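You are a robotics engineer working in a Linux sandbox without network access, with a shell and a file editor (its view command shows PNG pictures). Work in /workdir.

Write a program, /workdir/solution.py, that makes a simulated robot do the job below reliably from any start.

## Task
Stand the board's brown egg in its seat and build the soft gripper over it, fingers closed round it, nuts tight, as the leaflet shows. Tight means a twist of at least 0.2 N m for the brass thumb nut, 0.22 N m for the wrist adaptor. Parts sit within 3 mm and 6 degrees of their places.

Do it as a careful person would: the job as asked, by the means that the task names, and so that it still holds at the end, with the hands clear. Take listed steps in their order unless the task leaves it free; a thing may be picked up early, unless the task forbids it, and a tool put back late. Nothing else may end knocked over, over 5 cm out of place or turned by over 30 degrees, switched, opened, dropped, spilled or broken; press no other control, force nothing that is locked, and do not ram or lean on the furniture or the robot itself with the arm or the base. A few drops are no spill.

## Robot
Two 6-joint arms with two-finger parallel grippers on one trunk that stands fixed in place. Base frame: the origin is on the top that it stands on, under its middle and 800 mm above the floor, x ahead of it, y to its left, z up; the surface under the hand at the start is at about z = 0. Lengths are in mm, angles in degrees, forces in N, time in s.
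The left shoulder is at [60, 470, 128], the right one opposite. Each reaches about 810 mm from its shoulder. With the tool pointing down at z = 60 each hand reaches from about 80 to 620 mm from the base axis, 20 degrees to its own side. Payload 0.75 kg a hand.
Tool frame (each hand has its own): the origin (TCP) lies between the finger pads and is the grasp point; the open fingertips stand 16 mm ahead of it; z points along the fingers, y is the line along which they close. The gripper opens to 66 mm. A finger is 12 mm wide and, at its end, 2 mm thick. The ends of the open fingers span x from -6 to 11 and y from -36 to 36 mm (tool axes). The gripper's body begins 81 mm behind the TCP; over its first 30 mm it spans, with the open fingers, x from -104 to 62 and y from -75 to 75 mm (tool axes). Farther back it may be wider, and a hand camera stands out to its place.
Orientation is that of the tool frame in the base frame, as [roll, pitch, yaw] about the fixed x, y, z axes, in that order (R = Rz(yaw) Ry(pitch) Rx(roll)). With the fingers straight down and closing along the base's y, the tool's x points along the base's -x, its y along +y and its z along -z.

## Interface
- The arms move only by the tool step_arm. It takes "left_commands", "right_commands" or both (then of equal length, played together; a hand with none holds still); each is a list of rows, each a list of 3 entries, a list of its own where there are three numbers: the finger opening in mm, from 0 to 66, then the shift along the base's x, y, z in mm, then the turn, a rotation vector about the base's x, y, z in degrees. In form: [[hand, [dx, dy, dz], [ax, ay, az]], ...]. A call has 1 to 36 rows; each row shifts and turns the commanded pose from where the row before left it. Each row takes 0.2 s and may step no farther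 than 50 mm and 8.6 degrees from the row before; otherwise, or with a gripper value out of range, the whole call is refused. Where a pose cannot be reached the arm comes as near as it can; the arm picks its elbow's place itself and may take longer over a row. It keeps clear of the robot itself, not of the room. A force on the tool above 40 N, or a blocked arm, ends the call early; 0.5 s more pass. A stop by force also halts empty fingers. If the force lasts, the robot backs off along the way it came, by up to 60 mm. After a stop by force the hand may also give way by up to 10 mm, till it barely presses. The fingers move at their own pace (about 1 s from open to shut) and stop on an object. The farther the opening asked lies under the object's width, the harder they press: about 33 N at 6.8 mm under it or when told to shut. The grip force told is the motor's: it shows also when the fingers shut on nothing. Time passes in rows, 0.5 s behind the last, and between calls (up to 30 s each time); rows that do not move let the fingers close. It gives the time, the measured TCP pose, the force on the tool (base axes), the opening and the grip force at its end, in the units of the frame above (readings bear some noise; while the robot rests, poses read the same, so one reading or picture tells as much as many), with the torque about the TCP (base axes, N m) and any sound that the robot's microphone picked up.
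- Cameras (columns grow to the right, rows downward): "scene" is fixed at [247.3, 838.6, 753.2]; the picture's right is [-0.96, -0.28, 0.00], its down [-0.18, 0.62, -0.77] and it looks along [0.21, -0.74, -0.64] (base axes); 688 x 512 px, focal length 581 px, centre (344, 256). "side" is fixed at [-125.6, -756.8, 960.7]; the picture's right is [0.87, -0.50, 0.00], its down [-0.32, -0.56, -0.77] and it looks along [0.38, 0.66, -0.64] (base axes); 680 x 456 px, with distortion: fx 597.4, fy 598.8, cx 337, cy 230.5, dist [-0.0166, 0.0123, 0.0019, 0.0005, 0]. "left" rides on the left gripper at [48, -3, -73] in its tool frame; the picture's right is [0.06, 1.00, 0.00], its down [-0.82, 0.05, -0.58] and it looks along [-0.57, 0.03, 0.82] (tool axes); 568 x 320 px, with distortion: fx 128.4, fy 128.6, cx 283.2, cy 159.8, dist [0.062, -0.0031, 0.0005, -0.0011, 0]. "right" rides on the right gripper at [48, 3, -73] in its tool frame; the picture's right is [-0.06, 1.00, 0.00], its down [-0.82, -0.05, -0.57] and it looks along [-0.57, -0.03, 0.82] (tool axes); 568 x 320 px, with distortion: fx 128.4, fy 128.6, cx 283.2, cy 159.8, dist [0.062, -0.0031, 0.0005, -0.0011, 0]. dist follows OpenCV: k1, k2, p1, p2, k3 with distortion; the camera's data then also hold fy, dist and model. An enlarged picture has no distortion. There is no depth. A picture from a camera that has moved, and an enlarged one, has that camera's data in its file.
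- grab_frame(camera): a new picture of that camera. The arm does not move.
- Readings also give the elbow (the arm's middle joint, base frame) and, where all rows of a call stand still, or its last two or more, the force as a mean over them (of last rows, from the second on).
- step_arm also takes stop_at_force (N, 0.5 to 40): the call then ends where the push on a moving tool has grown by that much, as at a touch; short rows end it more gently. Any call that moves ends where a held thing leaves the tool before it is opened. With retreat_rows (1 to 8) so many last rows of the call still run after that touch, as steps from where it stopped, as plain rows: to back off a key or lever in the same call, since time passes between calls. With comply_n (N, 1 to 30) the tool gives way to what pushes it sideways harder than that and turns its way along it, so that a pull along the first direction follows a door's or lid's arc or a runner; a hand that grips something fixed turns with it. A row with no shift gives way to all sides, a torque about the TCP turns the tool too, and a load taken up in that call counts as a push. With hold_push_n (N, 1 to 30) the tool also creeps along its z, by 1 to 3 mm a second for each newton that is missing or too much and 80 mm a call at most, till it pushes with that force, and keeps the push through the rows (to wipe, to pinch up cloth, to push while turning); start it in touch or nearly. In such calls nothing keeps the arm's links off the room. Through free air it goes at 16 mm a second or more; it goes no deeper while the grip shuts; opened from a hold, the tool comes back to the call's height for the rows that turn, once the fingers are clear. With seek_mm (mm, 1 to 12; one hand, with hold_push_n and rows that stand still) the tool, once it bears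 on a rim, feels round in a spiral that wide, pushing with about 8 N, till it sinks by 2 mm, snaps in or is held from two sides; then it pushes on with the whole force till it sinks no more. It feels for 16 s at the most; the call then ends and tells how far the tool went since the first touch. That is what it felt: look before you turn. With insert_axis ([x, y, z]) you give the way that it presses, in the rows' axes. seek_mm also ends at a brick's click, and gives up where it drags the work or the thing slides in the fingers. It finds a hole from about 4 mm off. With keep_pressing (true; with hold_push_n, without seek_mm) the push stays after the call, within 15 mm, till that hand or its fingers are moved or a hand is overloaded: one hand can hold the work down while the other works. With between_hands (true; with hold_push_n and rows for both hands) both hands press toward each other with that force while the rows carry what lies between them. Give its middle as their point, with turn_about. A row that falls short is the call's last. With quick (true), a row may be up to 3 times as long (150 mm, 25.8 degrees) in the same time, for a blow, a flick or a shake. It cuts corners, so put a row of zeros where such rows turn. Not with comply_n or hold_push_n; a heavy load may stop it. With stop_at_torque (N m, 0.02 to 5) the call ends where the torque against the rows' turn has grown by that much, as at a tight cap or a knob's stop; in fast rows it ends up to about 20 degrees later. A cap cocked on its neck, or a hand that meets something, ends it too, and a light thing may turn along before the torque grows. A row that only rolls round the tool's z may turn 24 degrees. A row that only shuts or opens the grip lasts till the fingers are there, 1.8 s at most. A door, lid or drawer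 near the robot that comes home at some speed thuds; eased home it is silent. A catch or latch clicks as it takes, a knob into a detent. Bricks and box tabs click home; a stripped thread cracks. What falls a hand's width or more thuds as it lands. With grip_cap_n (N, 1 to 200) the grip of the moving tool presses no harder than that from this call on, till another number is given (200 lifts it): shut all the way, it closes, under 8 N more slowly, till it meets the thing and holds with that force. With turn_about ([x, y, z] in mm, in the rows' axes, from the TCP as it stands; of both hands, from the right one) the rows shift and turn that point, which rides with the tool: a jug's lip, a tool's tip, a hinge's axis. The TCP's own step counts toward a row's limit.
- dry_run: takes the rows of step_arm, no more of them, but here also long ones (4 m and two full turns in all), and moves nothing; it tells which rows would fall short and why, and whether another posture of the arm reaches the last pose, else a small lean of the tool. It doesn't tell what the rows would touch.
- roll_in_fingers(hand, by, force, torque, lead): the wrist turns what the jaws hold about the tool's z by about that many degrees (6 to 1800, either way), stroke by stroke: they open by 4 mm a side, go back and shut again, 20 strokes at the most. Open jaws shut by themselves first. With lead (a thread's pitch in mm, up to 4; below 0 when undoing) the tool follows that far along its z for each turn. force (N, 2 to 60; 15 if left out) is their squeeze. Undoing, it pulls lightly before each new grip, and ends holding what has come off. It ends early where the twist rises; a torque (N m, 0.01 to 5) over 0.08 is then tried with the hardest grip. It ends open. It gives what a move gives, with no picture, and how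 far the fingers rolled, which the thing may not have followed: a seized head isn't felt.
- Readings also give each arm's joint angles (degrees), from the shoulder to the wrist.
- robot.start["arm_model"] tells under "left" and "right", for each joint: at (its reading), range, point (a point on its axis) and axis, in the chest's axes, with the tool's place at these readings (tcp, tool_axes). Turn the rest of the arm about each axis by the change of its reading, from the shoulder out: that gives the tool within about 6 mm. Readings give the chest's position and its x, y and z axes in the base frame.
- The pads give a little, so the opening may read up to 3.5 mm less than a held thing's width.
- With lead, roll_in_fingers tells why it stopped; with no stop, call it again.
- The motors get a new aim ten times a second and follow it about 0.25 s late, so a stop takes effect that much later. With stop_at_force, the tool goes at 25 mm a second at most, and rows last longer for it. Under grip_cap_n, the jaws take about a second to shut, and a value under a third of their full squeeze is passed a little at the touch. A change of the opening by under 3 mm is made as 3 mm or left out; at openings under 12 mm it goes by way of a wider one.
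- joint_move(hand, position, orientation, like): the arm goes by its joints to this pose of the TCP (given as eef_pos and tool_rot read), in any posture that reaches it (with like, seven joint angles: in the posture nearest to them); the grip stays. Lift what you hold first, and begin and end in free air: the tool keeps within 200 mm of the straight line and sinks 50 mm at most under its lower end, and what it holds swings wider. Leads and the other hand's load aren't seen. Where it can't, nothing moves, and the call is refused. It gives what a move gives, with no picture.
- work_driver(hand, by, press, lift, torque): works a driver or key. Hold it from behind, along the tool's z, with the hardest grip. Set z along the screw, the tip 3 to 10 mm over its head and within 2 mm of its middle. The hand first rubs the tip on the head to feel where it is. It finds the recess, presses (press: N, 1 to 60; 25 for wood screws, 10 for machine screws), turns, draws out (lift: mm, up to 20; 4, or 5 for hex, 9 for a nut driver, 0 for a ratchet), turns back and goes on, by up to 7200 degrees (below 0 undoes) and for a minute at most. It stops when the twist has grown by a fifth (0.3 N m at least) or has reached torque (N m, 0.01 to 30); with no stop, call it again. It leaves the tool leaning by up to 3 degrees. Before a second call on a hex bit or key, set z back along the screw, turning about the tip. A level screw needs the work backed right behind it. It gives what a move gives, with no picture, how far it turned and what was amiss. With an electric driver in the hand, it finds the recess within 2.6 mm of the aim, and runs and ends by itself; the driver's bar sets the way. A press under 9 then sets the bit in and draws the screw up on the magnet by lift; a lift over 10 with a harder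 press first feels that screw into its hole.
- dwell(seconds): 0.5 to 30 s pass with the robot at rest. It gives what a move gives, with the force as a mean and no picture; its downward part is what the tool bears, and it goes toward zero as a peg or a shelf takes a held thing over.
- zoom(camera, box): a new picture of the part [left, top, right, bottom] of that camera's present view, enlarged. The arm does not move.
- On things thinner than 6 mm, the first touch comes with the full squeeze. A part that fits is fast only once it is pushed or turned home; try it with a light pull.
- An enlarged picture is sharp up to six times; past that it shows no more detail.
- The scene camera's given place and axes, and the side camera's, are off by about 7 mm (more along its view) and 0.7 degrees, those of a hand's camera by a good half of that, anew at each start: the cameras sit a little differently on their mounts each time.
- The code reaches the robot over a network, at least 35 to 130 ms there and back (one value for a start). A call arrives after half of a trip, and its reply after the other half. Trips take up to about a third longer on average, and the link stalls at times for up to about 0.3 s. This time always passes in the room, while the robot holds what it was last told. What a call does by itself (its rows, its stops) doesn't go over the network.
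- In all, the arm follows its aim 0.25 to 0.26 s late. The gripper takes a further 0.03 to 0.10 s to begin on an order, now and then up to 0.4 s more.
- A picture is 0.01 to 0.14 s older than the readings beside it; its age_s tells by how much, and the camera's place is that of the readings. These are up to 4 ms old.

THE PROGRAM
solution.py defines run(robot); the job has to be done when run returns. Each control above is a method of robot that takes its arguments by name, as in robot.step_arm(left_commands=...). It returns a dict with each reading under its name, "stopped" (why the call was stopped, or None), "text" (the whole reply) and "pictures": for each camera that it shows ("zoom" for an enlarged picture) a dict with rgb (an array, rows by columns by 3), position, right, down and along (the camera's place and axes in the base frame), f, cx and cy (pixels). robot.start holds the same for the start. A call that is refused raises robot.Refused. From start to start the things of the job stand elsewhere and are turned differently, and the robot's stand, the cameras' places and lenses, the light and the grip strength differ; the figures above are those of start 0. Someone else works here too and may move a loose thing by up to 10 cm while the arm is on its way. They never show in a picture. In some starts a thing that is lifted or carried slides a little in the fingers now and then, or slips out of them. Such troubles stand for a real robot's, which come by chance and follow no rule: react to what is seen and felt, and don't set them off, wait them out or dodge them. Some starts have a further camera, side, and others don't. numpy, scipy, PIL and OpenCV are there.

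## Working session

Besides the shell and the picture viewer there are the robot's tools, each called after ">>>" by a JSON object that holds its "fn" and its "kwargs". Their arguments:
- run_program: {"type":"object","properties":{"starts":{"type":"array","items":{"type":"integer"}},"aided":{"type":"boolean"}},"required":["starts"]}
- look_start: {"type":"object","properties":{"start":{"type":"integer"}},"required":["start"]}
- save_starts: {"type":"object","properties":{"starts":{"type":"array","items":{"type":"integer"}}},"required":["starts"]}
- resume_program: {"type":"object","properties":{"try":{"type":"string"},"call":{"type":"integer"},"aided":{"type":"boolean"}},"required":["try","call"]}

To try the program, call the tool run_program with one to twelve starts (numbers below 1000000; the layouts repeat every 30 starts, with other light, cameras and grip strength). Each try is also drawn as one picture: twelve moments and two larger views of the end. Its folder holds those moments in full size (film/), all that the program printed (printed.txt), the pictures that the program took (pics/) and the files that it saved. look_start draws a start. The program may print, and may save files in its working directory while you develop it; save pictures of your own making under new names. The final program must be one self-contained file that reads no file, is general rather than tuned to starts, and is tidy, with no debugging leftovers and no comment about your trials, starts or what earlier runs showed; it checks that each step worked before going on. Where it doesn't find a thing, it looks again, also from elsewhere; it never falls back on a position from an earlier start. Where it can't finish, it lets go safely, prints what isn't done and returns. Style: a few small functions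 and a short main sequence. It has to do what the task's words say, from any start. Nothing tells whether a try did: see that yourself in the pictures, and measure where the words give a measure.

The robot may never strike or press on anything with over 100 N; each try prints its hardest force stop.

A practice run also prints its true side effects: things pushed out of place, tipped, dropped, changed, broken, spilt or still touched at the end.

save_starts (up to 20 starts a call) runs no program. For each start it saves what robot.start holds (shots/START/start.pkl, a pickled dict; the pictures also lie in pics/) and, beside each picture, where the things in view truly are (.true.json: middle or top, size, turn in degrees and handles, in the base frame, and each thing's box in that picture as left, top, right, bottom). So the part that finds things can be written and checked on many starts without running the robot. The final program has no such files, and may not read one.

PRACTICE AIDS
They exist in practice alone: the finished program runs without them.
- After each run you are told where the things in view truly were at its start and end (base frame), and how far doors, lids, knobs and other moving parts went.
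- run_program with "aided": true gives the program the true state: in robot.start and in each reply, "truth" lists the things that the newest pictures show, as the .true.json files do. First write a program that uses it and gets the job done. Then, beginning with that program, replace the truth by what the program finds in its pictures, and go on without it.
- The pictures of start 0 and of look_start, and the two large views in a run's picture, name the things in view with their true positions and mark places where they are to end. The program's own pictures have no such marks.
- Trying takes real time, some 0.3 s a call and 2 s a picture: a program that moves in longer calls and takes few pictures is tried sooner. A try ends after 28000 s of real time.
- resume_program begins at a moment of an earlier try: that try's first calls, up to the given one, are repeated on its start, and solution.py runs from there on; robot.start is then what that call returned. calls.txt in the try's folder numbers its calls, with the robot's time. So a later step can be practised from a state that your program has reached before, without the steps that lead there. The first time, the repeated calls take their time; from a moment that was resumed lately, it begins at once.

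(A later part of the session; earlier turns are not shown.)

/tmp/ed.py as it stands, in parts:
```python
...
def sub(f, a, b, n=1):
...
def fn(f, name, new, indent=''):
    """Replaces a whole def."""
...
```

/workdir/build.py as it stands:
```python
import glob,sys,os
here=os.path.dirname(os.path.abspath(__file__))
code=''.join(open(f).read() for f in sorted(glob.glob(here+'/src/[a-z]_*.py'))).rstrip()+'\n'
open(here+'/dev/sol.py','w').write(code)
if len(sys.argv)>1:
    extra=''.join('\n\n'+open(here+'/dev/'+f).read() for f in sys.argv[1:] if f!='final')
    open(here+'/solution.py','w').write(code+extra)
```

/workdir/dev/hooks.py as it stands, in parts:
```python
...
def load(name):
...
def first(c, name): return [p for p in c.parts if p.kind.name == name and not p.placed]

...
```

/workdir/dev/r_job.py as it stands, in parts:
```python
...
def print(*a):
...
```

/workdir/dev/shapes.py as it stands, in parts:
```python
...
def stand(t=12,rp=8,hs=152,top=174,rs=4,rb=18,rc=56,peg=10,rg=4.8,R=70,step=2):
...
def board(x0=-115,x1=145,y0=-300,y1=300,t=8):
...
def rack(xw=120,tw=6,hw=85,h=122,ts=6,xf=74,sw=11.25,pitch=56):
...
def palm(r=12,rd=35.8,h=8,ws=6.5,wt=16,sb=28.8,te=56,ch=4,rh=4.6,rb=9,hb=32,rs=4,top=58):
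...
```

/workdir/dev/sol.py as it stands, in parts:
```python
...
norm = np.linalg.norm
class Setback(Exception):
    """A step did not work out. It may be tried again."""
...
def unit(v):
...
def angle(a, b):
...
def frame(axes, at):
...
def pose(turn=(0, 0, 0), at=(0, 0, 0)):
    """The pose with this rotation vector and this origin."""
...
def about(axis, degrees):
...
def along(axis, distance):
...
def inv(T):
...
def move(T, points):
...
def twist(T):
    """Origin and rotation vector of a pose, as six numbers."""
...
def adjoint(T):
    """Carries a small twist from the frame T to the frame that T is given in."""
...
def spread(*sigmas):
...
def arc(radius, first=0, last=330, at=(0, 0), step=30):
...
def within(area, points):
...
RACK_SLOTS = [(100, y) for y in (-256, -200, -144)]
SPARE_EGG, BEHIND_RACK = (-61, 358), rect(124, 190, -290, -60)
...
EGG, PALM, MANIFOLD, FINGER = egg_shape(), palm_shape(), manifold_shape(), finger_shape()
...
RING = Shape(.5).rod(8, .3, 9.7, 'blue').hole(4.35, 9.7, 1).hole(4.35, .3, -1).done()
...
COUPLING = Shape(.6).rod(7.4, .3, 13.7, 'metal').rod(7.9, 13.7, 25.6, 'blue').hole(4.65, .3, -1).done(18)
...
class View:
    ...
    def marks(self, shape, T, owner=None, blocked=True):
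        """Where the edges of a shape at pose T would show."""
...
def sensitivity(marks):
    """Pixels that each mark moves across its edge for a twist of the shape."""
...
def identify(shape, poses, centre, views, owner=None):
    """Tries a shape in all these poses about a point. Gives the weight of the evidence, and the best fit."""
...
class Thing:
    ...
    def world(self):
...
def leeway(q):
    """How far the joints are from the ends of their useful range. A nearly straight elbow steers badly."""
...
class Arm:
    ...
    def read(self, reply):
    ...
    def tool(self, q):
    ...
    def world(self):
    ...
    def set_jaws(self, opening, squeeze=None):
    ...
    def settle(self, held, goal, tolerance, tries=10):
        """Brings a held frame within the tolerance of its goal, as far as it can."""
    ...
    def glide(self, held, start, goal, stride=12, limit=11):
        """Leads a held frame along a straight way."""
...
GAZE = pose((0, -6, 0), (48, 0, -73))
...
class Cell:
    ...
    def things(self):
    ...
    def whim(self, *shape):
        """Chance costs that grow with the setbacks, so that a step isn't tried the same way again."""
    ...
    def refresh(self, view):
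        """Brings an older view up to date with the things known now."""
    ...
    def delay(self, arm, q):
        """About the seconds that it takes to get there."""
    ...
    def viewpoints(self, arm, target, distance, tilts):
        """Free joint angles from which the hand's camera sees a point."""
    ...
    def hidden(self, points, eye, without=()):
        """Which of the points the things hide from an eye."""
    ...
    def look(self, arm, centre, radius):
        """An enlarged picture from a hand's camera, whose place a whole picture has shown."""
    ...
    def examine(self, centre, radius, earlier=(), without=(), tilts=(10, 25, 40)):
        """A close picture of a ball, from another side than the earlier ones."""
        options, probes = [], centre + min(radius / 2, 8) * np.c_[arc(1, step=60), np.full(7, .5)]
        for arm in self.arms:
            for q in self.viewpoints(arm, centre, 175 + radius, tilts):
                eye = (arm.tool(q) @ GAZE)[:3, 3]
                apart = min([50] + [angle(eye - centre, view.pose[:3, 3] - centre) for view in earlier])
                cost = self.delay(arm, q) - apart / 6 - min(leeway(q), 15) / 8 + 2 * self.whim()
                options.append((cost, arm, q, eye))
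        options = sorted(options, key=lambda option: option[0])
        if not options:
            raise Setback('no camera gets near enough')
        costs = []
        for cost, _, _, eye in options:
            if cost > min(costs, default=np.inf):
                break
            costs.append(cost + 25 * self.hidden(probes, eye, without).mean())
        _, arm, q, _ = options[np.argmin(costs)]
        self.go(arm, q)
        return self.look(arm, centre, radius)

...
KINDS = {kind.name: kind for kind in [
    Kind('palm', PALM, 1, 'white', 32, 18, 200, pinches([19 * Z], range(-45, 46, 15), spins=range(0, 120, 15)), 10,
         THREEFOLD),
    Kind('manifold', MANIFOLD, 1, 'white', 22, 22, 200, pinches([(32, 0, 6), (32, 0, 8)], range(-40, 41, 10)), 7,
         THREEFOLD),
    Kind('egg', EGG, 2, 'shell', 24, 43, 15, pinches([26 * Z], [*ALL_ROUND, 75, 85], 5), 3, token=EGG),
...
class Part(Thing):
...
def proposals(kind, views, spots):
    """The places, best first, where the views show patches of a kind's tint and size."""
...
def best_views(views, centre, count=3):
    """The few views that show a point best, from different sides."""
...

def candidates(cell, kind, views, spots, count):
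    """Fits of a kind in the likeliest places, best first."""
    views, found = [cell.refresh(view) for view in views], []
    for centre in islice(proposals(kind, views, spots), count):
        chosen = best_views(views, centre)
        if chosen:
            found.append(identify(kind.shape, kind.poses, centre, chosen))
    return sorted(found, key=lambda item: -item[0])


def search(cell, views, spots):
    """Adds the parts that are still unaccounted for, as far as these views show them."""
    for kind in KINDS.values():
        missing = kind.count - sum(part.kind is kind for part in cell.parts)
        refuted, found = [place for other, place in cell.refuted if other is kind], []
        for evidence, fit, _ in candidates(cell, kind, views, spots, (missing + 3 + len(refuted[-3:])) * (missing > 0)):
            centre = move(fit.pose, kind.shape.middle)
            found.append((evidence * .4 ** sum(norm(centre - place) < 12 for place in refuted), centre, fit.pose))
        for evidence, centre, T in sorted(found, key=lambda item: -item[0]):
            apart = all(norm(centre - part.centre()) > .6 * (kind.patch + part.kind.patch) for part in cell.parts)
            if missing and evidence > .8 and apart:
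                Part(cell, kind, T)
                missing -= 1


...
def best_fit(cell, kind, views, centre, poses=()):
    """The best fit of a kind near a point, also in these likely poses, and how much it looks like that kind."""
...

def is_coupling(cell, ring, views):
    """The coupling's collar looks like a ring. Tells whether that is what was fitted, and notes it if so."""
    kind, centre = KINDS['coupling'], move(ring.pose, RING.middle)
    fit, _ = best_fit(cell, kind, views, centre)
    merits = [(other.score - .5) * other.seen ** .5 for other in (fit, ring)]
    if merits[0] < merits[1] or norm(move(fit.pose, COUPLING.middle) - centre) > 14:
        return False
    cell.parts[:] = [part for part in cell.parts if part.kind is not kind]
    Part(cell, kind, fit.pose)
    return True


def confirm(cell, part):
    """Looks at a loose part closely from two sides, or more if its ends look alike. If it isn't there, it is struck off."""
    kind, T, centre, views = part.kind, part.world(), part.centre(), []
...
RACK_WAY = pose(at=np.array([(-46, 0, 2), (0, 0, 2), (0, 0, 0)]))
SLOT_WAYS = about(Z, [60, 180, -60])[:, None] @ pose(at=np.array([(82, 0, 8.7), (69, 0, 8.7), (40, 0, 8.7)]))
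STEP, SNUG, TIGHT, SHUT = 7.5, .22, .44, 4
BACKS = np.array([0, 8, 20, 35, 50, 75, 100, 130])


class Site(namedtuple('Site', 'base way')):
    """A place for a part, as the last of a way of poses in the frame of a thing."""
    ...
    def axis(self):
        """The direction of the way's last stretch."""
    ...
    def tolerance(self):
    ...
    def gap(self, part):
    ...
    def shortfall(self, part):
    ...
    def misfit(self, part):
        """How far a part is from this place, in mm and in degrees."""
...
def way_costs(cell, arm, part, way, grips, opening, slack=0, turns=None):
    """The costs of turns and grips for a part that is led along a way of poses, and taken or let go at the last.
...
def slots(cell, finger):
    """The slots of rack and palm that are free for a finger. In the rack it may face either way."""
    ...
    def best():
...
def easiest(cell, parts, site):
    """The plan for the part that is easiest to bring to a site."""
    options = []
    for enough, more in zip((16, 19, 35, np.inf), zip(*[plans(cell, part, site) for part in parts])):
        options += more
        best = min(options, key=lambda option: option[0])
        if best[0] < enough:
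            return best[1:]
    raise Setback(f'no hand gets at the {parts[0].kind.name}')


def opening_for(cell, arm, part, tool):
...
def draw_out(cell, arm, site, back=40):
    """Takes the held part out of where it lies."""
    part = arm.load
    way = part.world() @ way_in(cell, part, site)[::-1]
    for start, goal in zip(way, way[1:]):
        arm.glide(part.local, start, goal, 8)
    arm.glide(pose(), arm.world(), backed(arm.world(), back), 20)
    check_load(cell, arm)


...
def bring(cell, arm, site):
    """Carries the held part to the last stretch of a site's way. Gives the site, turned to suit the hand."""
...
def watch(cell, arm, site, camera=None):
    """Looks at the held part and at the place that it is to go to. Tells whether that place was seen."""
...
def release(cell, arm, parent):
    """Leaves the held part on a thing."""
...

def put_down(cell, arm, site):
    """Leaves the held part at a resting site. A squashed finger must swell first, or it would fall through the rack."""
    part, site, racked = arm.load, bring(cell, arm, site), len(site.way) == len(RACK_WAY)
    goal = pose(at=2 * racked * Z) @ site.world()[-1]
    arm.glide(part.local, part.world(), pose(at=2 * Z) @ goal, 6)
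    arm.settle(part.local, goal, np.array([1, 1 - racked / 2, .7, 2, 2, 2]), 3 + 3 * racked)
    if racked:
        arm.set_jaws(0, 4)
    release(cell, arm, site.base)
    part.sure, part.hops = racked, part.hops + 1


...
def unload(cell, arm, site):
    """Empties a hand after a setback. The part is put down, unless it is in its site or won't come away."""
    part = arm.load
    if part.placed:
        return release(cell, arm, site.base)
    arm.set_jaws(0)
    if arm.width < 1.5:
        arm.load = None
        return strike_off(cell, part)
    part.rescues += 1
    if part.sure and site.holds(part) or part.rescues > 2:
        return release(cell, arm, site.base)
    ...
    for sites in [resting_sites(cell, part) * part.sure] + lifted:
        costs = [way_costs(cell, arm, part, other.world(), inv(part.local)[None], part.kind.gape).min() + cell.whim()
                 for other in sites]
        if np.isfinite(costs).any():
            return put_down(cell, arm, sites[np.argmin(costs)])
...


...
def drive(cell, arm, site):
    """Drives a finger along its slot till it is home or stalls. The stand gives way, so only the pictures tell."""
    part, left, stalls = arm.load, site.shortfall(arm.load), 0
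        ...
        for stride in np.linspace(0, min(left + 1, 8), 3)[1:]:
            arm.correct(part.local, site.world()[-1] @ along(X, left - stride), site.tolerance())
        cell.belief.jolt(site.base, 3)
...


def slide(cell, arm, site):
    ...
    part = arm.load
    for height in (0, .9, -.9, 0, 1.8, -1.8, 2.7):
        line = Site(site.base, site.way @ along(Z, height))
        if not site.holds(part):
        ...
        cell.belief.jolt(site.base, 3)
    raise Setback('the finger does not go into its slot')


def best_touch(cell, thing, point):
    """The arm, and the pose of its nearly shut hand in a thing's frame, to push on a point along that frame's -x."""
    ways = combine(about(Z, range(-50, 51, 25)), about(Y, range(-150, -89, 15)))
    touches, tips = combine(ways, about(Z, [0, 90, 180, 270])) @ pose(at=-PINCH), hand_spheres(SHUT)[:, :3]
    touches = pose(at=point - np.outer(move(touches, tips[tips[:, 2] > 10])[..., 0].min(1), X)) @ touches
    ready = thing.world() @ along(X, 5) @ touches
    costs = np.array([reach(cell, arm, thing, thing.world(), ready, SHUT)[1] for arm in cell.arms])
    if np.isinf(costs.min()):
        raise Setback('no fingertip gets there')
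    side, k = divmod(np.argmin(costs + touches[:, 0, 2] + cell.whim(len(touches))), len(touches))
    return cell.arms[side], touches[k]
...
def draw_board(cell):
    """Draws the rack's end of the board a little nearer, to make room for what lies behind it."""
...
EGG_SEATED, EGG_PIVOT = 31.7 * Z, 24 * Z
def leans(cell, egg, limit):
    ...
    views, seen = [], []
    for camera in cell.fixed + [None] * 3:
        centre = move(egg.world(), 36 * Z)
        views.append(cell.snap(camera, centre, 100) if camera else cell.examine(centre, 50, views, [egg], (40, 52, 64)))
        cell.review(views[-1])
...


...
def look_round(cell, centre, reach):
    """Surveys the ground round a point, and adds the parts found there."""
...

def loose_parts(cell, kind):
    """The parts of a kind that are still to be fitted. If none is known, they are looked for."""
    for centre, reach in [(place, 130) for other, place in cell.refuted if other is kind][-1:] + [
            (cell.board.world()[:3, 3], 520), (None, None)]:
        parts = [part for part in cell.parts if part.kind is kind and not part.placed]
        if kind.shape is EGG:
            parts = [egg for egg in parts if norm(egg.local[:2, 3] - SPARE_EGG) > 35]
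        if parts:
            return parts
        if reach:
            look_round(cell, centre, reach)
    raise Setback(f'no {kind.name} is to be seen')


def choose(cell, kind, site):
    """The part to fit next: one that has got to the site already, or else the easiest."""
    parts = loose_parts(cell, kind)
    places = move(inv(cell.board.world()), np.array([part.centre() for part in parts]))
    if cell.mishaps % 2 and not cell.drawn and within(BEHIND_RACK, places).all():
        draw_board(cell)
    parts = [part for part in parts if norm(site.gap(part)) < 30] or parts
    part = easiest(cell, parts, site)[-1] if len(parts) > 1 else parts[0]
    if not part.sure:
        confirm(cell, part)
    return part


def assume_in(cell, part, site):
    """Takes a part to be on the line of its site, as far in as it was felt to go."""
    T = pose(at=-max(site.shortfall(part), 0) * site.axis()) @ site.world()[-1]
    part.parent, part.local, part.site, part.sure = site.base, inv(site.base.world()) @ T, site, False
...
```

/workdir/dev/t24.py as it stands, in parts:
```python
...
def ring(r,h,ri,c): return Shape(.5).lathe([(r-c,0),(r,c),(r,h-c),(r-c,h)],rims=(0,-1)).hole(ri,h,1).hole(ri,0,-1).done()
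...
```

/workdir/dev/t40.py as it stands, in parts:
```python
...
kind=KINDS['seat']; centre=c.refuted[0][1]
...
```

```bash
cd /workdir; export OMP_NUM_THREADS=1; cat > /tmp/e4.py <<'E'
exec(open('/tmp/ed.py').read())
sub('i_handling', "about(Z, [60, 180, -60])[:, None]", "about(Z, [60, -60, 180])[:, None]")
E
python3 /tmp/e4.py; python3 build.py; cd dev; ls ../runs/056_start220/ck_1*; cat > eggview.py <<'E'
from sol import *
exec(open('hooks.py').read())
import sys, glob, copy
np.set_printoptions(precision=1)
for run in sys.argv[1:]:
    f = max(glob.glob('../runs/%s/ck_*.pkl' % run), key=lambda f: int(f.split('_')[-1][:-4]))
    c, _ = load(f); CELL = c
    egg = [p for p in c.parts if p.kind.name == 'egg' and p.placed][0]
    centre = move(egg.world(), 36 * Z); probes = centre + 8 * np.c_[arc(1, step=60), np.full(7, .5)]
    view = copy.copy(c.arms[0].camera.first); view.dist = None; view.focal = np.array([700., 700])
    rows = {}
    for arm in c.arms:
        for q in c.viewpoints(arm, centre, 225, (40, 52, 64)):
            eye = arm.tool(q) @ GAZE; d = unit(eye[:3, 3] - centre)
            key = (round(np.degrees(np.arctan2(d[1], d[0])) / 5) * 5, round(angle(d, Z)))
            if key in rows: rows[key][0] += arm.name[0] * (arm.name[0] not in rows[key][0]); continue
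            view.pose = eye; view.blockers = [(t, t.shape, t.world()) for t in c.things()]
            m = view.marks(EGG, egg.world(), egg); s = sensitivity(m) @ adjoint(pose(at=EGG_PIVOT))
            info = (s.T * m.weights) @ s
            cov = np.linalg.inv(info + np.linalg.inv(spread(.6, .6, .6, 5, 5, .1)))
            rows[key] = [arm.name[0], c.hidden(probes, eye[:3, 3], [egg]).mean(), m.weights.sum(), np.sqrt(np.linalg.eigvalsh(cov[3:5, 3:5]))]
    print(run, 'stand yaw', twist(c.stand.world())[5])
    for k in sorted(rows): print('  ', k, rows[k][0], 'hid %.2f seen %.0f' % tuple(rows[k][1:3]), rows[k][3])
E
python3 eggview.py 056_start220 056_start212
```

```text
../runs/056_start220/ck_101.pkl
../runs/056_start220/ck_1079.pkl
../runs/056_start220/ck_1220.pkl
../runs/056_start220/ck_1325.pkl
../runs/056_start220/ck_1397.pkl
../runs/056_start220/ck_1495.pkl
../runs/056_start220/ck_1590.pkl
../runs/056_start220/ck_161.pkl
../runs/056_start220/ck_1703.pkl
../runs/056_start220/ck_1772.pkl
../runs/056_start220/ck_1844.pkl
056_start220 stand yaw -3.3977286426934077
   (-180, 40) l hid 1.00 seen 54 [1.1 2. ]
   (-180, 52) l hid 1.00 seen 63 [0.8 1.7]
   (-150, 52) r hid 0.00 seen 49 [0.7 1.3]
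   (-150, 64) r hid 0.00 seen 45 [0.7 1.9]
   (-120, 40) r hid 1.00 seen 19 [2.1 3.9]
   (-120, 52) r hid 0.71 seen 26 [1.6 2.4]
   (-120, 64) r hid 0.71 seen 24 [1.8 2.6]
   (-90, 40) r hid 0.29 seen 54 [0.7 1. ]
   (-90, 52) r hid 0.29 seen 46 [0.8 1.3]
   (-90, 64) r hid 0.43 seen 42 [0.8 1.9]
   (-60, 40) r hid 1.00 seen 58 [1.  1.9]
   (-60, 52) r hid 1.00 seen 67 [0.7 1.7]
   (-60, 64) r hid 1.00 seen 65 [0.5 2.3]
   (30, 40) l hid 0.00 seen 57 [0.7 0.9]
   (30, 52) l hid 0.14 seen 48 [0.7 1.3]
   (30, 64) l hid 0.14 seen 45 [0.7 1.8]
   (60, 40) l hid 1.00 seen 57 [0.9 2.1]
   (60, 52) l hid 1.00 seen 66 [0.6 1.9]
   (60, 64) l hid 1.00 seen 66 [0.5 2.4]
   (90, 40) l hid 0.00 seen 58 [0.7 0.9]
   (90, 52) l hid 0.00 seen 47 [0.7 1.3]
   (90, 64) l hid 0.00 seen 43 [0.7 1.9]
   (120, 40) l hid 1.00 seen 18 [2.2 4.1]
   (120, 52) l hid 0.86 seen 31 [1.6 2. ]
   (150, 40) l hid 0.29 seen 62 [0.7 0.9]
   (150, 52) l hid 0.29 seen 52 [0.8 1.3]
   (150, 64) l hid 0.29 seen 47 [0.8 2. ]
   (180, 40) l hid 1.00 seen 54 [1.1 2. ]
   (180, 52) l hid 1.00 seen 63 [0.8 1.7]
056_start212 stand yaw -6.719966343526542
   (-180, 40) r hid 0.86 seen 46 [1.1 2.4]
   (-180, 52) lr hid 0.86 seen 44 [1.3 2.2]
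   (-150, 40) r hid 0.00 seen 64 [0.7 0.8]
   (-150, 52) r hid 0.00 seen 51 [0.7 1.2]
   (-150, 64) r hid 0.00 seen 47 [0.6 1.8]
   (-120, 40) r hid 0.71 seen 26 [1.3 2.9]
   (-120, 52) r hid 0.43 seen 24 [1.2 2.2]
   (-120, 64) r hid 0.43 seen 21 [1.3 2.7]
   (-90, 40) r hid 0.43 seen 60 [0.8 1. ]
   (-90, 52) r hid 0.43 seen 52 [0.9 1.3]
   (-90, 64) r hid 0.43 seen 48 [0.9 1.9]
   (-60, 40) r hid 1.00 seen 43 [1.2 2.6]
   (-60, 52) r hid 1.00 seen 57 [1.  1.8]
   (-60, 64) r hid 1.00 seen 52 [0.8 2.9]
   (-30, 40) r hid 0.00 seen 59 [0.7 0.8]
   (60, 40) l hid 1.00 seen 43 [1.2 2.6]
   (60, 52) l hid 1.00 seen 57 [1.  1.7]
   (60, 64) l hid 1.00 seen 59 [0.8 2.2]
   (90, 40) l hid 0.00 seen 73 [0.7 0.7]
   (90, 52) l hid 0.00 seen 60 [0.6 1.1]
   (90, 64) l hid 0.00 seen 55 [0.6 1.7]
   (120, 40) l hid 0.86 seen 30 [1.1 3. ]
   (120, 52) l hid 0.57 seen 27 [1.2 2. ]
   (120, 64) l hid 0.57 seen 23 [1.4 2.5]
   (150, 40) lr hid 0.29 seen 46 [0.8 1.3]
   (150, 52) lr hid 0.43 seen 41 [0.9 1.5]
   (150, 64) lr hid 0.43 seen 38 [0.9 2. ]
   (180, 40) lr hid 0.86 seen 46 [1.1 2.4]
   (180, 52) lr hid 0.86 seen 44 [1.3 2.2]
   (180, 64) r hid 0.86 seen 47 [1.6 2.1]
```

```bash
cd /workdir; export OMP_NUM_THREADS=1; cat > /tmp/e5.py <<'E'
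exec(open('/tmp/ed.py').read())
fn('i_handling', 'way_in', '''
def berth(cell, part, site):
    """Where a part is, or is on its way into: a given site, a slot, or None if it lies free."""
    for other in [site] + slots(cell, part) * (part.kind.shape is FINGER):
        way, (off, askew) = other.world()[:, :3, 3], other.misfit(part)
        if off < min(norm(way[0] - way[-1]) + 15, 30) and (other is site or askew < 90):
            return other


def way_in(cell, part, site):
    """The poses that lead to where a part is, in its own frame. A finger that hangs askew is set straight."""
    other = berth(cell, part, site)
    if other is None:
        return pose()[None]
    way = other.world()[:, :3, 3]
    end = part.world() if other is site or other.misfit(part)[1] < 6 else other.world()[-1]
    return np.r_[inv(part.world()) @ pose(at=way[:-1] - way[-1]) @ end, [pose()]]
''')
sub('i_handling', '''    part = arm.load
    way = part.world() @ way_in(cell, part, site)[::-1]
''', '''    part, slot = arm.load, berth(cell, arm.load, site)
    if part.kind.shape is FINGER and slot and slot.base is not cell.board:
        return slide_out(cell, arm, slot)
    way = part.world() @ way_in(cell, part, site)[::-1]
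''')
fn('i_handling', 'put_down', '''
def lower(cell, arm, site):
    """Lets the held part down onto board or rack. A squashed finger must swell first, or it would fall through."""
    part, racked = arm.load, len(site.way) == len(RACK_WAY)
    goal = pose(at=2 * racked * Z) @ site.world()[-1]
    arm.glide(part.local, part.world(), pose(at=2 * Z) @ goal, 6)
    arm.settle(part.local, goal, np.array([1, 1 - racked / 2, .7, 2, 2, 2]), 3 + 3 * racked)
    if racked:
        arm.set_jaws(0, 4)


def put_down(cell, arm, site):
    """Leaves the held part at a resting site."""
    part, skill = arm.load, lower if site.base is cell.board else slide
    skill(cell, arm, bring(cell, arm, site))
    release(cell, arm, site.base)
    part.sure, part.hops = len(site.way) > 2, part.hops + 1
''')
sub('i_handling', '''        costs = [way_costs(cell, arm, part, other.world(), inv(part.local)[None], part.kind.gape).min() + cell.whim()
                 for other in sites]
''', '''        costs = [way_costs(cell, arm, part, other.world(), inv(part.local)[None], part.kind.gape).min()
                 + 10 * (other.base is not cell.board) + cell.whim() for other in sites]
''')
sub('i_handling', '''    """Drives a finger along its slot till it is home or stalls. The stand gives way, so only the pictures tell."""''',
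 '''    """Drives a finger along a slot till it is there or stalls. The stand gives way, so only the pictures tell."""''')
sub('i_handling', "site.world()[-1] @ along(X, left - stride), site.tolerance())", "pose(at=(stride - left) * site.axis()) @ site.world()[-1], site.tolerance())")
sub('i_handling', "    for height in (0, .9, -.9, 0, 1.8, -1.8, 2.7):\n", "    for height in HEIGHTS:\n")
sub('i_handling', "BACKS = np.array([0, 8, 20, 35, 50, 75, 100, 130])\n", "BACKS, HEIGHTS = np.array([0, 8, 20, 35, 50, 75, 100, 130]), (0, .9, -.9, 0, 1.8, -1.8, 2.7)\n")
sub('i_handling', '''    raise Setback('the finger does not go into its slot')
''', '''    raise Setback('the finger does not go into its slot')


def slide_out(cell, arm, site):
    """Slides a finger out of a slot, till it is well clear of the palm."""
    watch(cell, arm, site)
    for height in HEIGHTS[:3]:
        way_out = Site(site.base, site.way[::-2] @ along(Z, height))
        drive(cell, arm, way_out)
        if way_out.shortfall(arm.load) < 6:
            return
    raise Setback('the finger sticks in its slot')
''')
sub('i_handling', "cell.fixed + [None] * 3:", "cell.fixed + [None] * 4:")
sub('i_handling', "[egg], (40, 52, 64))", "[egg], (40, 52))")
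sub('g_cell', "cost = self.delay(arm, q) - apart / 6 - min(leeway(q), 15) / 8 + 2 * self.whim()", "cost = self.delay(arm, q) + max(25 - apart, 0) - apart / 6 - min(leeway(q), 15) / 8 + 2 * self.whim()")

fn('h_parts', 'candidates', '''
def candidates(cell, kind, views, spots, count):
    """Fits of a kind in the likeliest places, best first. A finger may also hang anywhere along a rack's slot."""
    views, found = [cell.refresh(view) for view in views], []
    places = [(centre, kind.poses) for centre in islice(proposals(kind, views, spots), count)]
    for slot in move(cell.board.world(), np.c_[RACK_SLOTS, [130] * 3]) if kind.shape is FINGER else []:
        free = all(norm(part.centre() - slot) > 30 for part in cell.parts)
        if free and norm((spots - slot)[:, :2], axis=1).min() < 20:
            places.append((slot, pose(at=-slot) @ cell.board.world() @ HANGING))
    for centre, poses in places:
        chosen = best_views(views, centre)
        if chosen:
            found.append(identify(kind.shape, poses, centre, chosen))
    return sorted(found, key=lambda item: -item[0])
''')
E
echo
```

```text
(no output)
```

```bash
cd /workdir; export OMP_NUM_THREADS=1; sed -i "s/places.append((slot, pose(at=-slot) @ cell.board.world() @ HANGING))/places.append((slot, frame(cell.board.world()[:3, :3], 0 * Z) @ HANGING))/" /tmp/e5.py; cat >> /tmp/e5.py <<'E'
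sub('h_parts', "ASKEW = ", "HANGING = along(X, np.arange(-30, 11, 10)) @ pose(at=-FINGER.middle)\nASKEW = ")
sub('h_parts', """        for evidence, fit, _ in candidates(cell, kind, views, spots, (missing + 3 + len(refuted[-3:])) * (missing > 0)):
""", """        for evidence, fit, _ in candidates(cell, kind, views, spots, missing + 3 + len(refuted[-3:])) if missing > 0 else []:
""")
fn('h_parts', 'is_coupling', '''
def is_coupling(cell, ring, views):
    """The coupling's collar looks like a ring. Tells whether that is what was fitted, and lets the two swap if so."""
    kind, centre = KINDS['coupling'], move(ring.pose, RING.middle)
    fit, _ = best_fit(cell, kind, views, centre)
    merits = [(other.score - .5) * other.seen ** .5 for other in (fit, ring)]
    if merits[0] < merits[1] or norm(move(fit.pose, COUPLING.middle) - centre) > 14:
        return False
    for former in [part for part in cell.parts if part.kind is kind]:
        cell.parts.remove(former)
        Part(cell, KINDS['ring'], former.world() @ along(Z, 14.6))
    Part(cell, kind, fit.pose)
    return True
''')
fn('j_job', 'loose_parts', '''
def loose_parts(cell, kind):
    """The parts of a kind that are still to be fitted. They are looked for if there are none, or if some are missed."""
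    for centre, reach in [(place, 130) for other, place in cell.refuted if other is kind][-1:] + [
            (cell.board.world()[:3, 3], 520), (None, None)]:
        known = [part for part in cell.parts if part.kind is kind]
        parts = [part for part in known if not (part.placed or kind.shape is EGG and norm(part.local[:2, 3] - SPARE_EGG) < 35)]
        if parts and (len(known) >= kind.count or cell.mishaps % 2 == 0 or not reach):
            return parts
        if reach:
            look_round(cell, centre, reach)
    raise Setback(f'no {kind.name} is to be seen')
''')
fn('j_job', 'choose', '''
def choose(cell, kind, site):
    """The part to fit next: one that has got to the site already, or else the easiest. Setbacks call for a new look."""
    parts = loose_parts(cell, kind)
    parts = [part for part in parts if norm(site.gap(part)) < 30] or parts
    for part in parts:
        if cell.mishaps and not part.sure:
            confirm(cell, part)
    places = move(inv(cell.board.world()), np.array([part.centre() for part in parts]))
    if cell.mishaps % 2 and not cell.drawn and within(BEHIND_RACK, places).all():
        draw_board(cell)
    part = easiest(cell, parts, site)[-1] if len(parts) > 1 else parts[0]
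    if not part.sure:
        confirm(cell, part)
    return part
''')
sub('i_handling', """            return best[1:]
    raise Setback""", """            return best[1:]
    for part in parts:
        part.sure = False
    raise Setback""")
E
python3 /tmp/e5.py; python3 build.py; grep -n "rack_sites" src/* dev/*.py | head; cd runs; grep -nE "^(PRINT|    at|FIT|confirm|easiest|draw_board|look_round)" 056_start225/log.txt | sed -n '/FIT ring 1/,$p' | cut -c1-200 | head -60
```

```text
1877:FIT ring 1
1878:easiest calls 1992-1992 t 2094 cpu 1.4 ring [  53.8 -262.5    5.9] tilt 5 right theta 40 tilt 42 rest None
1887:confirm ring calls 1992-1998 t 2103 cpu 3.4 [  53.4 -261.7    4.9] tilt 0
1888:easiest calls 1998-1998 t 2103 cpu 0.5 ring [  53.4 -261.7    4.9] tilt 0 right theta 40 tilt 40 rest None
1961:FIT ring 2
1962:easiest calls 2059-2059 t 2163 cpu 0.6 ring [168.6 136.   -3.9] tilt 119 left theta 130 tilt 12 rest None
1971:confirm ring calls 2059-2066 SETBACK the ring is not where it was seen
1972:PRINT 2066 Once more: the ring is not where it was seen.
1973:    at persist > attempt > choose > confirm > confirm
2027:draw_board calls 2072-2123 t 2211 cpu 4.9 
2036:confirm ring calls 2123-2129 t 2219 cpu 3.2 [ 196.  -104.6   -4.8] tilt 180
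2037:easiest calls 2129-2129 t 2219 cpu 0.4 ring [ 196.  -104.6   -4.8] tilt 180 right theta 150 tilt 30 rest None
2133:FIT ring 3
2146:look_round calls 2222-2234 t 2315 cpu 1.4 egg [-60.9 365.1  10.3] tilt 96; adaptor [-111.1  -18.5   18.2] tilt 2; coupling [184.  150.6  -0.9] tilt 87
2184:look_round calls 2234-2271 t 2361 cpu 7.1 egg [-61.2 365.   10. ] tilt 96; adaptor [-111.1  -18.5   18.2] tilt 2; coupling [183.6 150.4  -1.1] tilt 87
2185:PRINT 2271 Once more: no ring is to be seen.
2186:    at persist > attempt > choose > loose_parts
2210:look_round calls 2277-2289 t 2376 cpu 1.2 egg [-60.3 366.1  10.4] tilt 96; adaptor [-111.1  -18.5   18.2] tilt 2; coupling [184.8 151.8  -0.6] tilt 87
2247:look_round calls 2289-2326 t 2424 cpu 6.3 egg [-60.5 365.6  10.4] tilt 96; adaptor [-111.1  -18.5   18.2] tilt 2; coupling [184.6 151.3  -0.7] tilt 87
2248:PRINT 2326 Once more: no ring is to be seen.
2249:    at persist > attempt > choose > loose_parts
2274:look_round calls 2332-2344 t 2438 cpu 1.1 egg [-60.6 365.6  10.4] tilt 96; adaptor [-111.1  -18.5   18.2] tilt 2; coupling [184.6 151.3  -0.7] tilt 87
2307:look_round calls 2344-2378 t 2481 cpu 5.8 egg [-60.6 365.1  10.4] tilt 96; adaptor [-111.1  -18.5   18.2] tilt 2; coupling [184.5 150.8  -0.9] tilt 87
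2308:PRINT 2378 Once more: no ring is to be seen.
2309:    at persist > attempt > choose > loose_parts
2334:look_round calls 2384-2396 t 2494 cpu 1.2 egg [-60.7 365.1  10.4] tilt 96; adaptor [-111.1  -18.5   18.2] tilt 2; coupling [184.4 150.8  -0.9] tilt 87
2373:look_round calls 2396-2432 t 2538 cpu 6.9 egg [-60.7 364.9  10.2] tilt 96; adaptor [-111.1  -18.5   18.2] tilt 2; coupling [184.4 150.6  -1. ] tilt 87
2374:PRINT 2432 Once more: no ring is to be seen.
2375:    at persist > attempt > choose > loose_parts
2401:look_round calls 2438-2450 t 2551 cpu 1.3 egg [-60.7 364.9  10.2] tilt 96; adaptor [-111.1  -18.5   18.2] tilt 2; coupling [184.4 150.6  -1. ] tilt 87
2436:look_round calls 2450-2486 t 2602 cpu 6.0 egg [-60.8 364.6  10.3] tilt 96; adaptor [-111.1  -18.5   18.2] tilt 2; coupling [184.3 150.3  -1. ] tilt 87
2437:PRINT 2486 Once more: no ring is to be seen.
2438:    at persist > attempt > choose > loose_parts
2466:look_round calls 2492-2504 t 2617 cpu 1.4 egg [-60.9 364.5  10.2] tilt 96; adaptor [-111.1  -18.5   18.2] tilt 2; coupling [184.3 150.2  -1. ] tilt 87
2509:look_round calls 2504-2541 t 2662 cpu 6.1 egg [-60.9 364.4  10.2] tilt 96; adaptor [-111.1  -18.5   18.2] tilt 2; coupling [184.2 150.1  -1.1] tilt 87
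2510:PRINT 2541 Once more: no ring is to be seen.
2511:    at persist > attempt > choose > loose_parts
2534:look_round calls 2547-2558 t 2670 cpu 1.0 egg [-61.  364.4  10.2] tilt 96; adaptor [-111.1  -18.5   18.2] tilt 2; coupling [184.2 150.1  -1. ] tilt 87
2572:look_round calls 2558-2598 t 2724 cpu 5.9 egg [-61.  364.2  10.3] tilt 96; adaptor [-111.1  -18.5   18.2] tilt 2; coupling [184.1 150.   -1.1] tilt 87
2573:PRINT 2598 Once more: no ring is to be seen.
2574:    at persist > attempt > choose > loose_parts
2601:look_round calls 2604-2616 t 2735 cpu 1.2 egg [-61.1 364.2  10.3] tilt 96; adaptor [-111.1  -18.5   18.2] tilt 2; coupling [184.1 150.   -1.1] tilt 87
2639:look_round calls 2616-2656 t 2788 cpu 5.8 egg [-61.1 364.   10.3] tilt 96; adaptor [-111.1  -18.5   18.2] tilt 2; coupling [184.  149.8  -1.1] tilt 87
2640:PRINT 2656 Once more: no ring is to be seen.
2641:    at persist > attempt > choose > loose_parts
2668:look_round calls 2662-2674 t 2798 cpu 1.1 egg [-61.1 364.1  10.3] tilt 96; adaptor [-111.1  -18.5   18.2] tilt 2; coupling [184.  149.8  -1.1] tilt 87
2705:look_round calls 2674-2714 t 2851 cpu 5.3 egg [-61.2 363.9  10.3] tilt 96; adaptor [-111.1  -18.5   18.2] tilt 2; coupling [183.9 149.7  -1.1] tilt 87
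2706:PRINT 2714 Once more: no ring is to be seen.
2707:    at persist > attempt > choose > loose_parts
2734:look_round calls 2720-2732 t 2862 cpu 1.0 egg [-61.2 363.9  10.3] tilt 96; adaptor [-111.1  -18.5   18.2] tilt 2; coupling [183.9 149.7  -1.1] tilt 87
2775:look_round calls 2732-2770 t 2908 cpu 5.4 egg [-61.3 363.8  10.3] tilt 96; adaptor [-111.1  -18.5   18.2] tilt 2; coupling [183.9 149.6  -1.1] tilt 87
2776:PRINT 2770 Once more: no ring is to be seen.
2777:    at persist > attempt > choose > loose_parts
2805:look_round calls 2776-2787 t 2917 cpu 1.1 egg [-61.3 363.8  10.3] tilt 96; adaptor [-111.1  -18.5   18.2] tilt 2; coupling [183.9 149.6  -1.1] tilt 87
2844:look_round calls 2787-2826 t 2972 cpu 5.4 egg [-61.3 363.7  10.3] tilt 96; adaptor [-111.1  -18.5   18.2] tilt 2; coupling [183.8 149.5  -1.2] tilt 87
2845:PRINT 2826 Once more: no ring is to be seen.
2846:    at persist > attempt > choose > loose_parts
2872:look_round calls 2832-2844 t 2988 cpu 1.1 egg [-61.3 363.7  10.3] tilt 96; adaptor [-111.1  -18.5   18.2] tilt 2; coupling [183.8 149.5  -1.2] tilt 87
2912:look_round calls 2844-2882 t 3037 cpu 5.8 egg [-61.4 363.6  10.3] tilt 96; adaptor [-111.1  -18.5   18.2] tilt 2; coupling [183.8 149.4  -1.1] tilt 87
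2913:PRINT 2882 Once more: no ring is to be seen.
```

```bash
cd /workdir/runs; sed -n '/^FIT ring 3/,/^FIT manifold/p' 056_start222/log.txt | grep -vE "^   see|^    regain|holds" | cut -c1-260 | head -90
```

```text
FIT ring 3
    identify ['ring'] 48 evidence 5.7 score 0.77 like 0.87 at [135.2 -93.5   6.3] tilt 3
    identify ['ring'] 48 evidence 2.7 score 0.78 like 0.84 at [137.8 -82.1  -8.1] tilt 147
    identify ['ring'] 2 evidence 8.2 score 0.77 like 0.89 at [135.7 -95.6   7.5] tilt 177
    identify ['coupling'] 48 evidence 3.0 score 0.65 like 0.73 at [131.9 -96.9  10.3] tilt 36
    identify ['coupling'] 48 evidence -2.1 score 0.41 like 0.10 at [136.7 -80.3  -0.1] tilt 70
    identify ['coupling'] 48 evidence 3.9 score 0.61 like 0.76 at [132.3 -94.5   7.1] tilt 36
confirm ring calls 1489-1494 t 1716 cpu 3.1 [135.  -96.1   7.3] tilt 180
easiest calls 1494-1494 SETBACK no hand gets at the ring
PRINT 1494 Once more: no hand gets at the ring.
    at persist > attempt > fetch > easiest
    TRUTH setback seat [1, -2, 49] y33 t0; egg [0, -1, 83] y-39 t12; palm [-6, -12, 203] y145 t0; finger [22, 30, 146] y54 t0; ring [24, 32, 203] y-118 t0; finger [16, -35, 146] y-65 t0; finger [-35, 1, 146] y175 t0; ring [17, -39, 203] y18 t0; nut [-29, 62, 1
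recover calls 1494-1500 t 1716 cpu 0.5 
    touch right [-0.45, 0.54, -0.71] x [-0.45, 0.54, 0.71] 
    TRUTH touch seat [2, -2, 49] y33 t0; egg [1, -1, 83] y-39 t12; palm [-5, -12, 203] y145 t0; finger [23, 30, 146] y54 t0; ring [25, 32, 203] y-118 t0; finger [17, -35, 146] y-65 t0; finger [-34, 1, 146] y175 t0; ring [18, -39, 203] y18 t0; nut [-28, 62, 190
    lead 1509 right bearing [-20.4   3.1   5.   11.   10.7  11.2   9.9] F [19.6  0.4 -0.4] q [15.5 37.6 62.4 38.9 99.4 63.2]
    lead 1519 right bearing [11.4 10.9  9.8  2.3] F [19.2  0.4  1.3] q [15.5 32.7 70.9 39.2 95.1 61.2]
    lead 1529 right bearing [10.5 12.  10.1  3. ] F [18.8  1.1  3.3] q [15.7 28.3 78.9 39.7 91.2 59.3]
draw_board calls 1500-1546 t 1759 cpu 4.5 
easiest calls 1546-1546 t 1759 cpu 12.1 ring [135.  -96.1   7.3] tilt 180 right theta 130 tilt 50 rest [-91.8  93.8   9.2  97.6  45.5 -97.4]
    pinch 1563-1569 [ 0.2  0.9 -0.3  0.3 -0.2 -0.3] w 13.0 q [30.5 59.9 42.5 46.2 92.5 67.5]
pick ring calls 1546-1569 t 1790 cpu 1.1 back 75 width 13.0 off [-0.9 -0.  -0.5 -0.1  0.3  0.4]
draw_out calls 1569-1574 t 1794 cpu 0.4 
   FLIP 1576 [80.8, 61.5, 0.0, 2.2, -22.0, 89.9, 31.5]
   UNFLIP [81.0, 64.0, 0.0, 2.1, -22.1, 90.9, 31.5]
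   send 1577 right 29 rows from [ 27.3  70.3  11.3  48.9 111.   81.4] to [ 82.3  38.2  71.6 -37.3  40.6  54.5] miss [ -1.4  16.5 -50.8  15.1  41.6 -19.4] F [-0.6  0.5 -3.4] None time: 1803.6 | left_eef_pos: [297.0, 506.8, 359.6] | left_tool_rot: [179.9, 20.0, 
   FLIP 1578 [81.0, 62.9, 0.0, 3.4, -22.0, 90.2, 31.6]
   UNFLIP [81.0, 64.1, 0.0, 2.3, -21.9, 91.8, 31.1]
   send 1579 right 6 rows from [ 81.   54.7  20.8 -22.3  82.2  35.1] to [ 82.3  38.2  71.6 -37.3  40.6  54.5] miss [ -1.4  16.6 -50.5  15.3  42.4 -19.8] F [ 0.5 10.9  6.9] None time: 1805.6 | left_eef_pos: [297.0, 506.8, 359.6] | left_tool_rot: [179.9, 20.0, -
   FLIP 1580 [81.0, 63.9, 0.0, 3.9, -22.7, 89.2, 32.3]
   UNFLIP [81.0, 65.5, 0.0, 2.3, -22.8, 91.0, 31.8]
   send 1581 right 6 rows from [ 81.   54.7  21.1 -22.   83.   34.7] to [ 82.3  38.2  71.6 -37.3  40.6  54.5] miss [ -1.3  18.2 -51.   14.3  42.  -19.1] F [ 1.9 11.1  6. ] None time: 1807.8 | left_eef_pos: [297.0, 506.8, 359.6] | left_tool_rot: [179.9, 20.0, -
   FLIP 1582 [81.0, 65.3, 0.0, 3.3, -23.1, 89.6, 32.1]
   UNFLIP [81.0, 66.5, 0.0, 2.3, -22.9, 91.2, 31.8]
   send 1583 right 6 rows from [ 81.   56.4  20.6 -23.   82.5  35.4] to [ 83.8  35.4  74.1 -50.3  39.   64.4] miss [ -2.8  22.1 -53.8  27.1  43.8 -28.9] F [ 1.4 11.5  5.2] None time: 1809.9 | left_eef_pos: [297.0, 506.8, 359.6] | left_tool_rot: [179.9, 20.0, -
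   FLIP 1584 [81.2, 66.2, 0.0, 3.6, -24.7, 89.0, 32.8]
   UNFLIP [81.2, 67.6, 0.0, 2.3, -24.5, 90.7, 32.4]
   send 1585 right 6 rows from [ 81.   57.5  20.3 -23.1  82.8  35.5] to [ 83.8  35.4  74.1 -50.3  39.   64.4] miss [ -2.6  23.2 -53.7  25.5  43.4 -28.1] F [ 0.6 10.9  5.2] None time: 1812.1 | left_eef_pos: [297.0, 506.8, 359.6] | left_tool_rot: [179.9, 20.0, -
   FLIP 1586 [81.2, 67.5, 0.0, 3.0, -25.3, 89.5, 32.5]
   UNFLIP [81.2, 68.6, 0.0, 2.3, -25.4, 91.1, 32.3]
   send 1587 right 6 rows from [ 81.2  58.6  20.4 -24.8  82.4  36.2] to [ 83.8  35.4  74.1 -50.3  39.   64.4] miss [ -2.6  24.1 -53.6  24.7  43.7 -28.2] F [ 1.7 10.9  4.3] None time: 1814.2 | left_eef_pos: [297.0, 506.8, 359.6] | left_tool_rot: [179.9, 20.0, -
bring calls 1574-1587 SETBACK the right arm has no free way
put_down calls 1574-1587 SETBACK the right arm has no free way
PRINT 1587 Once more: the right arm has no free way.
    at persist > attempt > fetch > put_down > bring > go
    TRUTH setback seat [-19, -13, 48] y28 t0; egg [-20, -12, 82] y-44 t12; palm [-27, -23, 202] y140 t0; finger [5, 16, 145] y49 t0; ring [7, 19, 202] y-124 t0; finger [-7, -48, 145] y-70 t0; finger [-55, -7, 145] y170 t0; ring [-6, -51, 202] y12 t0; nut [-43,
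   FLIP 1594 [81.2, 68.6, 0.0, 2.2, -25.2, 91.2, 32.0]
   UNFLIP [81.2, 69.3, 0.0, 2.2, -25.1, 92.5, 31.9]
   FLIP 1596 [81.2, 68.7, 0.0, 3.7, -24.8, 92.2, 32.0]
   UNFLIP [81.2, 70.2, 0.0, 2.3, -24.8, 94.0, 31.5]
   FLIP 1598 [81.2, 66.6, 0.0, 8.6, -24.4, 91.9, 32.0]
   UNFLIP [81.2, 70.4, 0.0, 2.3, -24.3, 95.7, 30.6]
   FLIP 1600 [81.2, 68.8, 0.0, 6.5, -24.2, 94.0, 30.9]
   UNFLIP [81.2, 71.0, 0.0, 2.2, -24.0, 97.0, 29.9]
draw_out calls 1595-1602 t 1823 cpu 0.2 
   FLIP 1603 [84.8, 70.8, 0.0, 2.5, -29.9, 86.3, 35.6]
   UNFLIP [84.6, 70.8, 0.0, 2.5, -29.4, 87.7, 34.8]
   send 1604 right 7 rows from [ 81.2  62.   20.3 -23.7  88.7  33.6] to [ 82.4  38.1  72.  -38.   40.1  55.2] miss [  2.2  23.8 -51.7   8.1  39.7 -15.8] F [ 1.3 18.6  7.7] None time: 1828.2 | left_eef_pos: [297.0, 506.8, 359.6] | left_tool_rot: [179.9, 20.0, -
   FLIP 1605 [84.9, 70.1, 0.0, 2.5, -30.3, 86.2, 35.4]
   UNFLIP [84.9, 70.8, 0.0, 2.5, -30.2, 87.5, 35.0]
   send 1606 right 6 rows from [ 84.6  61.9  20.3 -29.9  79.9  39.3] to [ 82.4  38.1  72.  -38.   40.1  55.2] miss [  2.5  23.6 -51.2   7.2  39.4 -15.4] F [ 0.9 14.8  6.4] None time: 1832.0 | left_eef_pos: [297.0, 506.8, 359.6] | left_tool_rot: [179.9, 20.0, -
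   FLIP 1607 [84.0, 70.0, 0.0, 2.4, -29.1, 85.3, 33.9]
   UNFLIP [84.0, 70.8, 0.0, 2.4, -29.1, 86.6, 33.6]
   send 1608 right 6 rows from [ 84.9  61.7  20.9 -30.8  79.5  39.7] to [ 82.4  38.1  72.  -38.   40.1  55.2] miss [  1.6  23.9 -51.9   8.4  38.7 -17.2] F [ 2.1 12.9  5.3] None time: 1835.7 | left_eef_pos: [297.0, 506.8, 359.6] | left_tool_rot: [179.9, 20.0, -
   FLIP 1609 [84.0, 70.8, 0.0, 2.4, -28.8, 87.6, 32.9]
   UNFLIP [84.0, 70.8, 0.0, 2.4, -28.6, 89.0, 32.6]
   FLIP 1611 [84.0, 68.4, 0.0, 8.3, -28.5, 86.5, 33.0]
   UNFLIP [84.0, 70.8, 0.0, 3.5, -28.4, 89.7, 31.7]
   FLIP 1613 [84.3, 70.8, 0.0, 2.5, -35.0, 79.6, 39.7]
   UNFLIP [84.3, 70.8, 0.0, 2.4, -34.8, 81.1, 39.3]
   send 1614 right 6 rows from [ 84.   63.1  18.9 -28.7  82.9  35.4] to [ 81.8  37.2  67.7 -37.8  40.   55.6] miss [  2.5  24.8 -47.4   1.8  33.7 -10.9] F [ 1.3 17.6  8.3] None time: 1843.1 | left_eef_pos: [297.0, 506.8, 359.6] | left_tool_rot: [179.9, 20.0, -
   FLIP 1615 [85.1, 70.8, 0.0, 2.5, -35.6, 79.1, 40.7]
   UNFLIP [85.0, 70.8, 0.0, 2.5, -35.1, 80.6, 40.0]
   send 1616 right 5 rows from [ 84.3  61.9  20.3 -36.   73.7  44.7] to [ 81.8  37.2  67.7 -37.8  40.   55.6] miss [  3.2  24.7 -47.2   1.4  33.2 -10.1] F [ 1.5 17.3  9.4] None time: 1846.6 | left_eef_pos: [297.0, 506.8, 359.6] | left_tool_rot: [179.9, 20.0, -
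   FLIP 1617 [85.0, 70.8, 0.0, 2.5, -37.5, 77.2, 41.2]
   UNFLIP [85.0, 70.8, 0.0, 2.5, -36.9, 78.8, 40.6]
   send 1618 right 5 rows from [ 85.   61.8  20.5 -36.4  73.2  45.5] to [ 81.8  37.2  67.7 -37.8  40.   55.6] miss [  3.1  24.6 -47.   -0.7  31.4  -9. ] F [ 1.8 18.4  8.8] None time: 1850.0 | left_eef_pos: [297.0, 506.8, 359.6] | left_tool_rot: [179.9, 20.0, -
bring calls 1602-1618 SETBACK the right arm has no free way
put_down calls 1602-1618 SETBACK the right arm has no free way
unload calls 1593-1618 SETBACK the right arm has no free way
recover calls 1587-1618 SETBACK the right arm has no free way
PRINT 1618 Once more: the right arm has no free way.
    at persist > recover > unload > put_down > bring > go
    TRUTH setback seat [-19, -13, 48] y28 t0; egg [-20, -12, 82] y-44 t12; palm [-27, -23, 202] y140 t0; finger [5, 16, 145] y49 t0; ring [7, 19, 202] y-124 t0; finger [-7, -48, 145] y-70 t0; finger [-55, -7, 145] y170 t0; ring [-6, -51, 202] y12 t0; nut [-43,
   FLIP 1625 [85.0, 70.8, 0.0, 2.5, -37.0, 78.8, 40.6]
   UNFLIP [85.0, 70.8, 0.0, 2.5, -36.5, 80.2, 40.1]
   FLIP 1627 [85.0, 70.8, 0.0, 2.5, -35.9, 81.1, 39.7]
   UNFLIP [85.0, 70.8, 0.0, 2.5, -35.7, 82.3, 39.4]
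   FLIP 1629 [85.2, 68.9, 0.0, 7.1, -35.7, 81.3, 40.1]
   UNFLIP [85.2, 70.7, 0.0, 3.2, -35.3, 83.9, 38.6]
```

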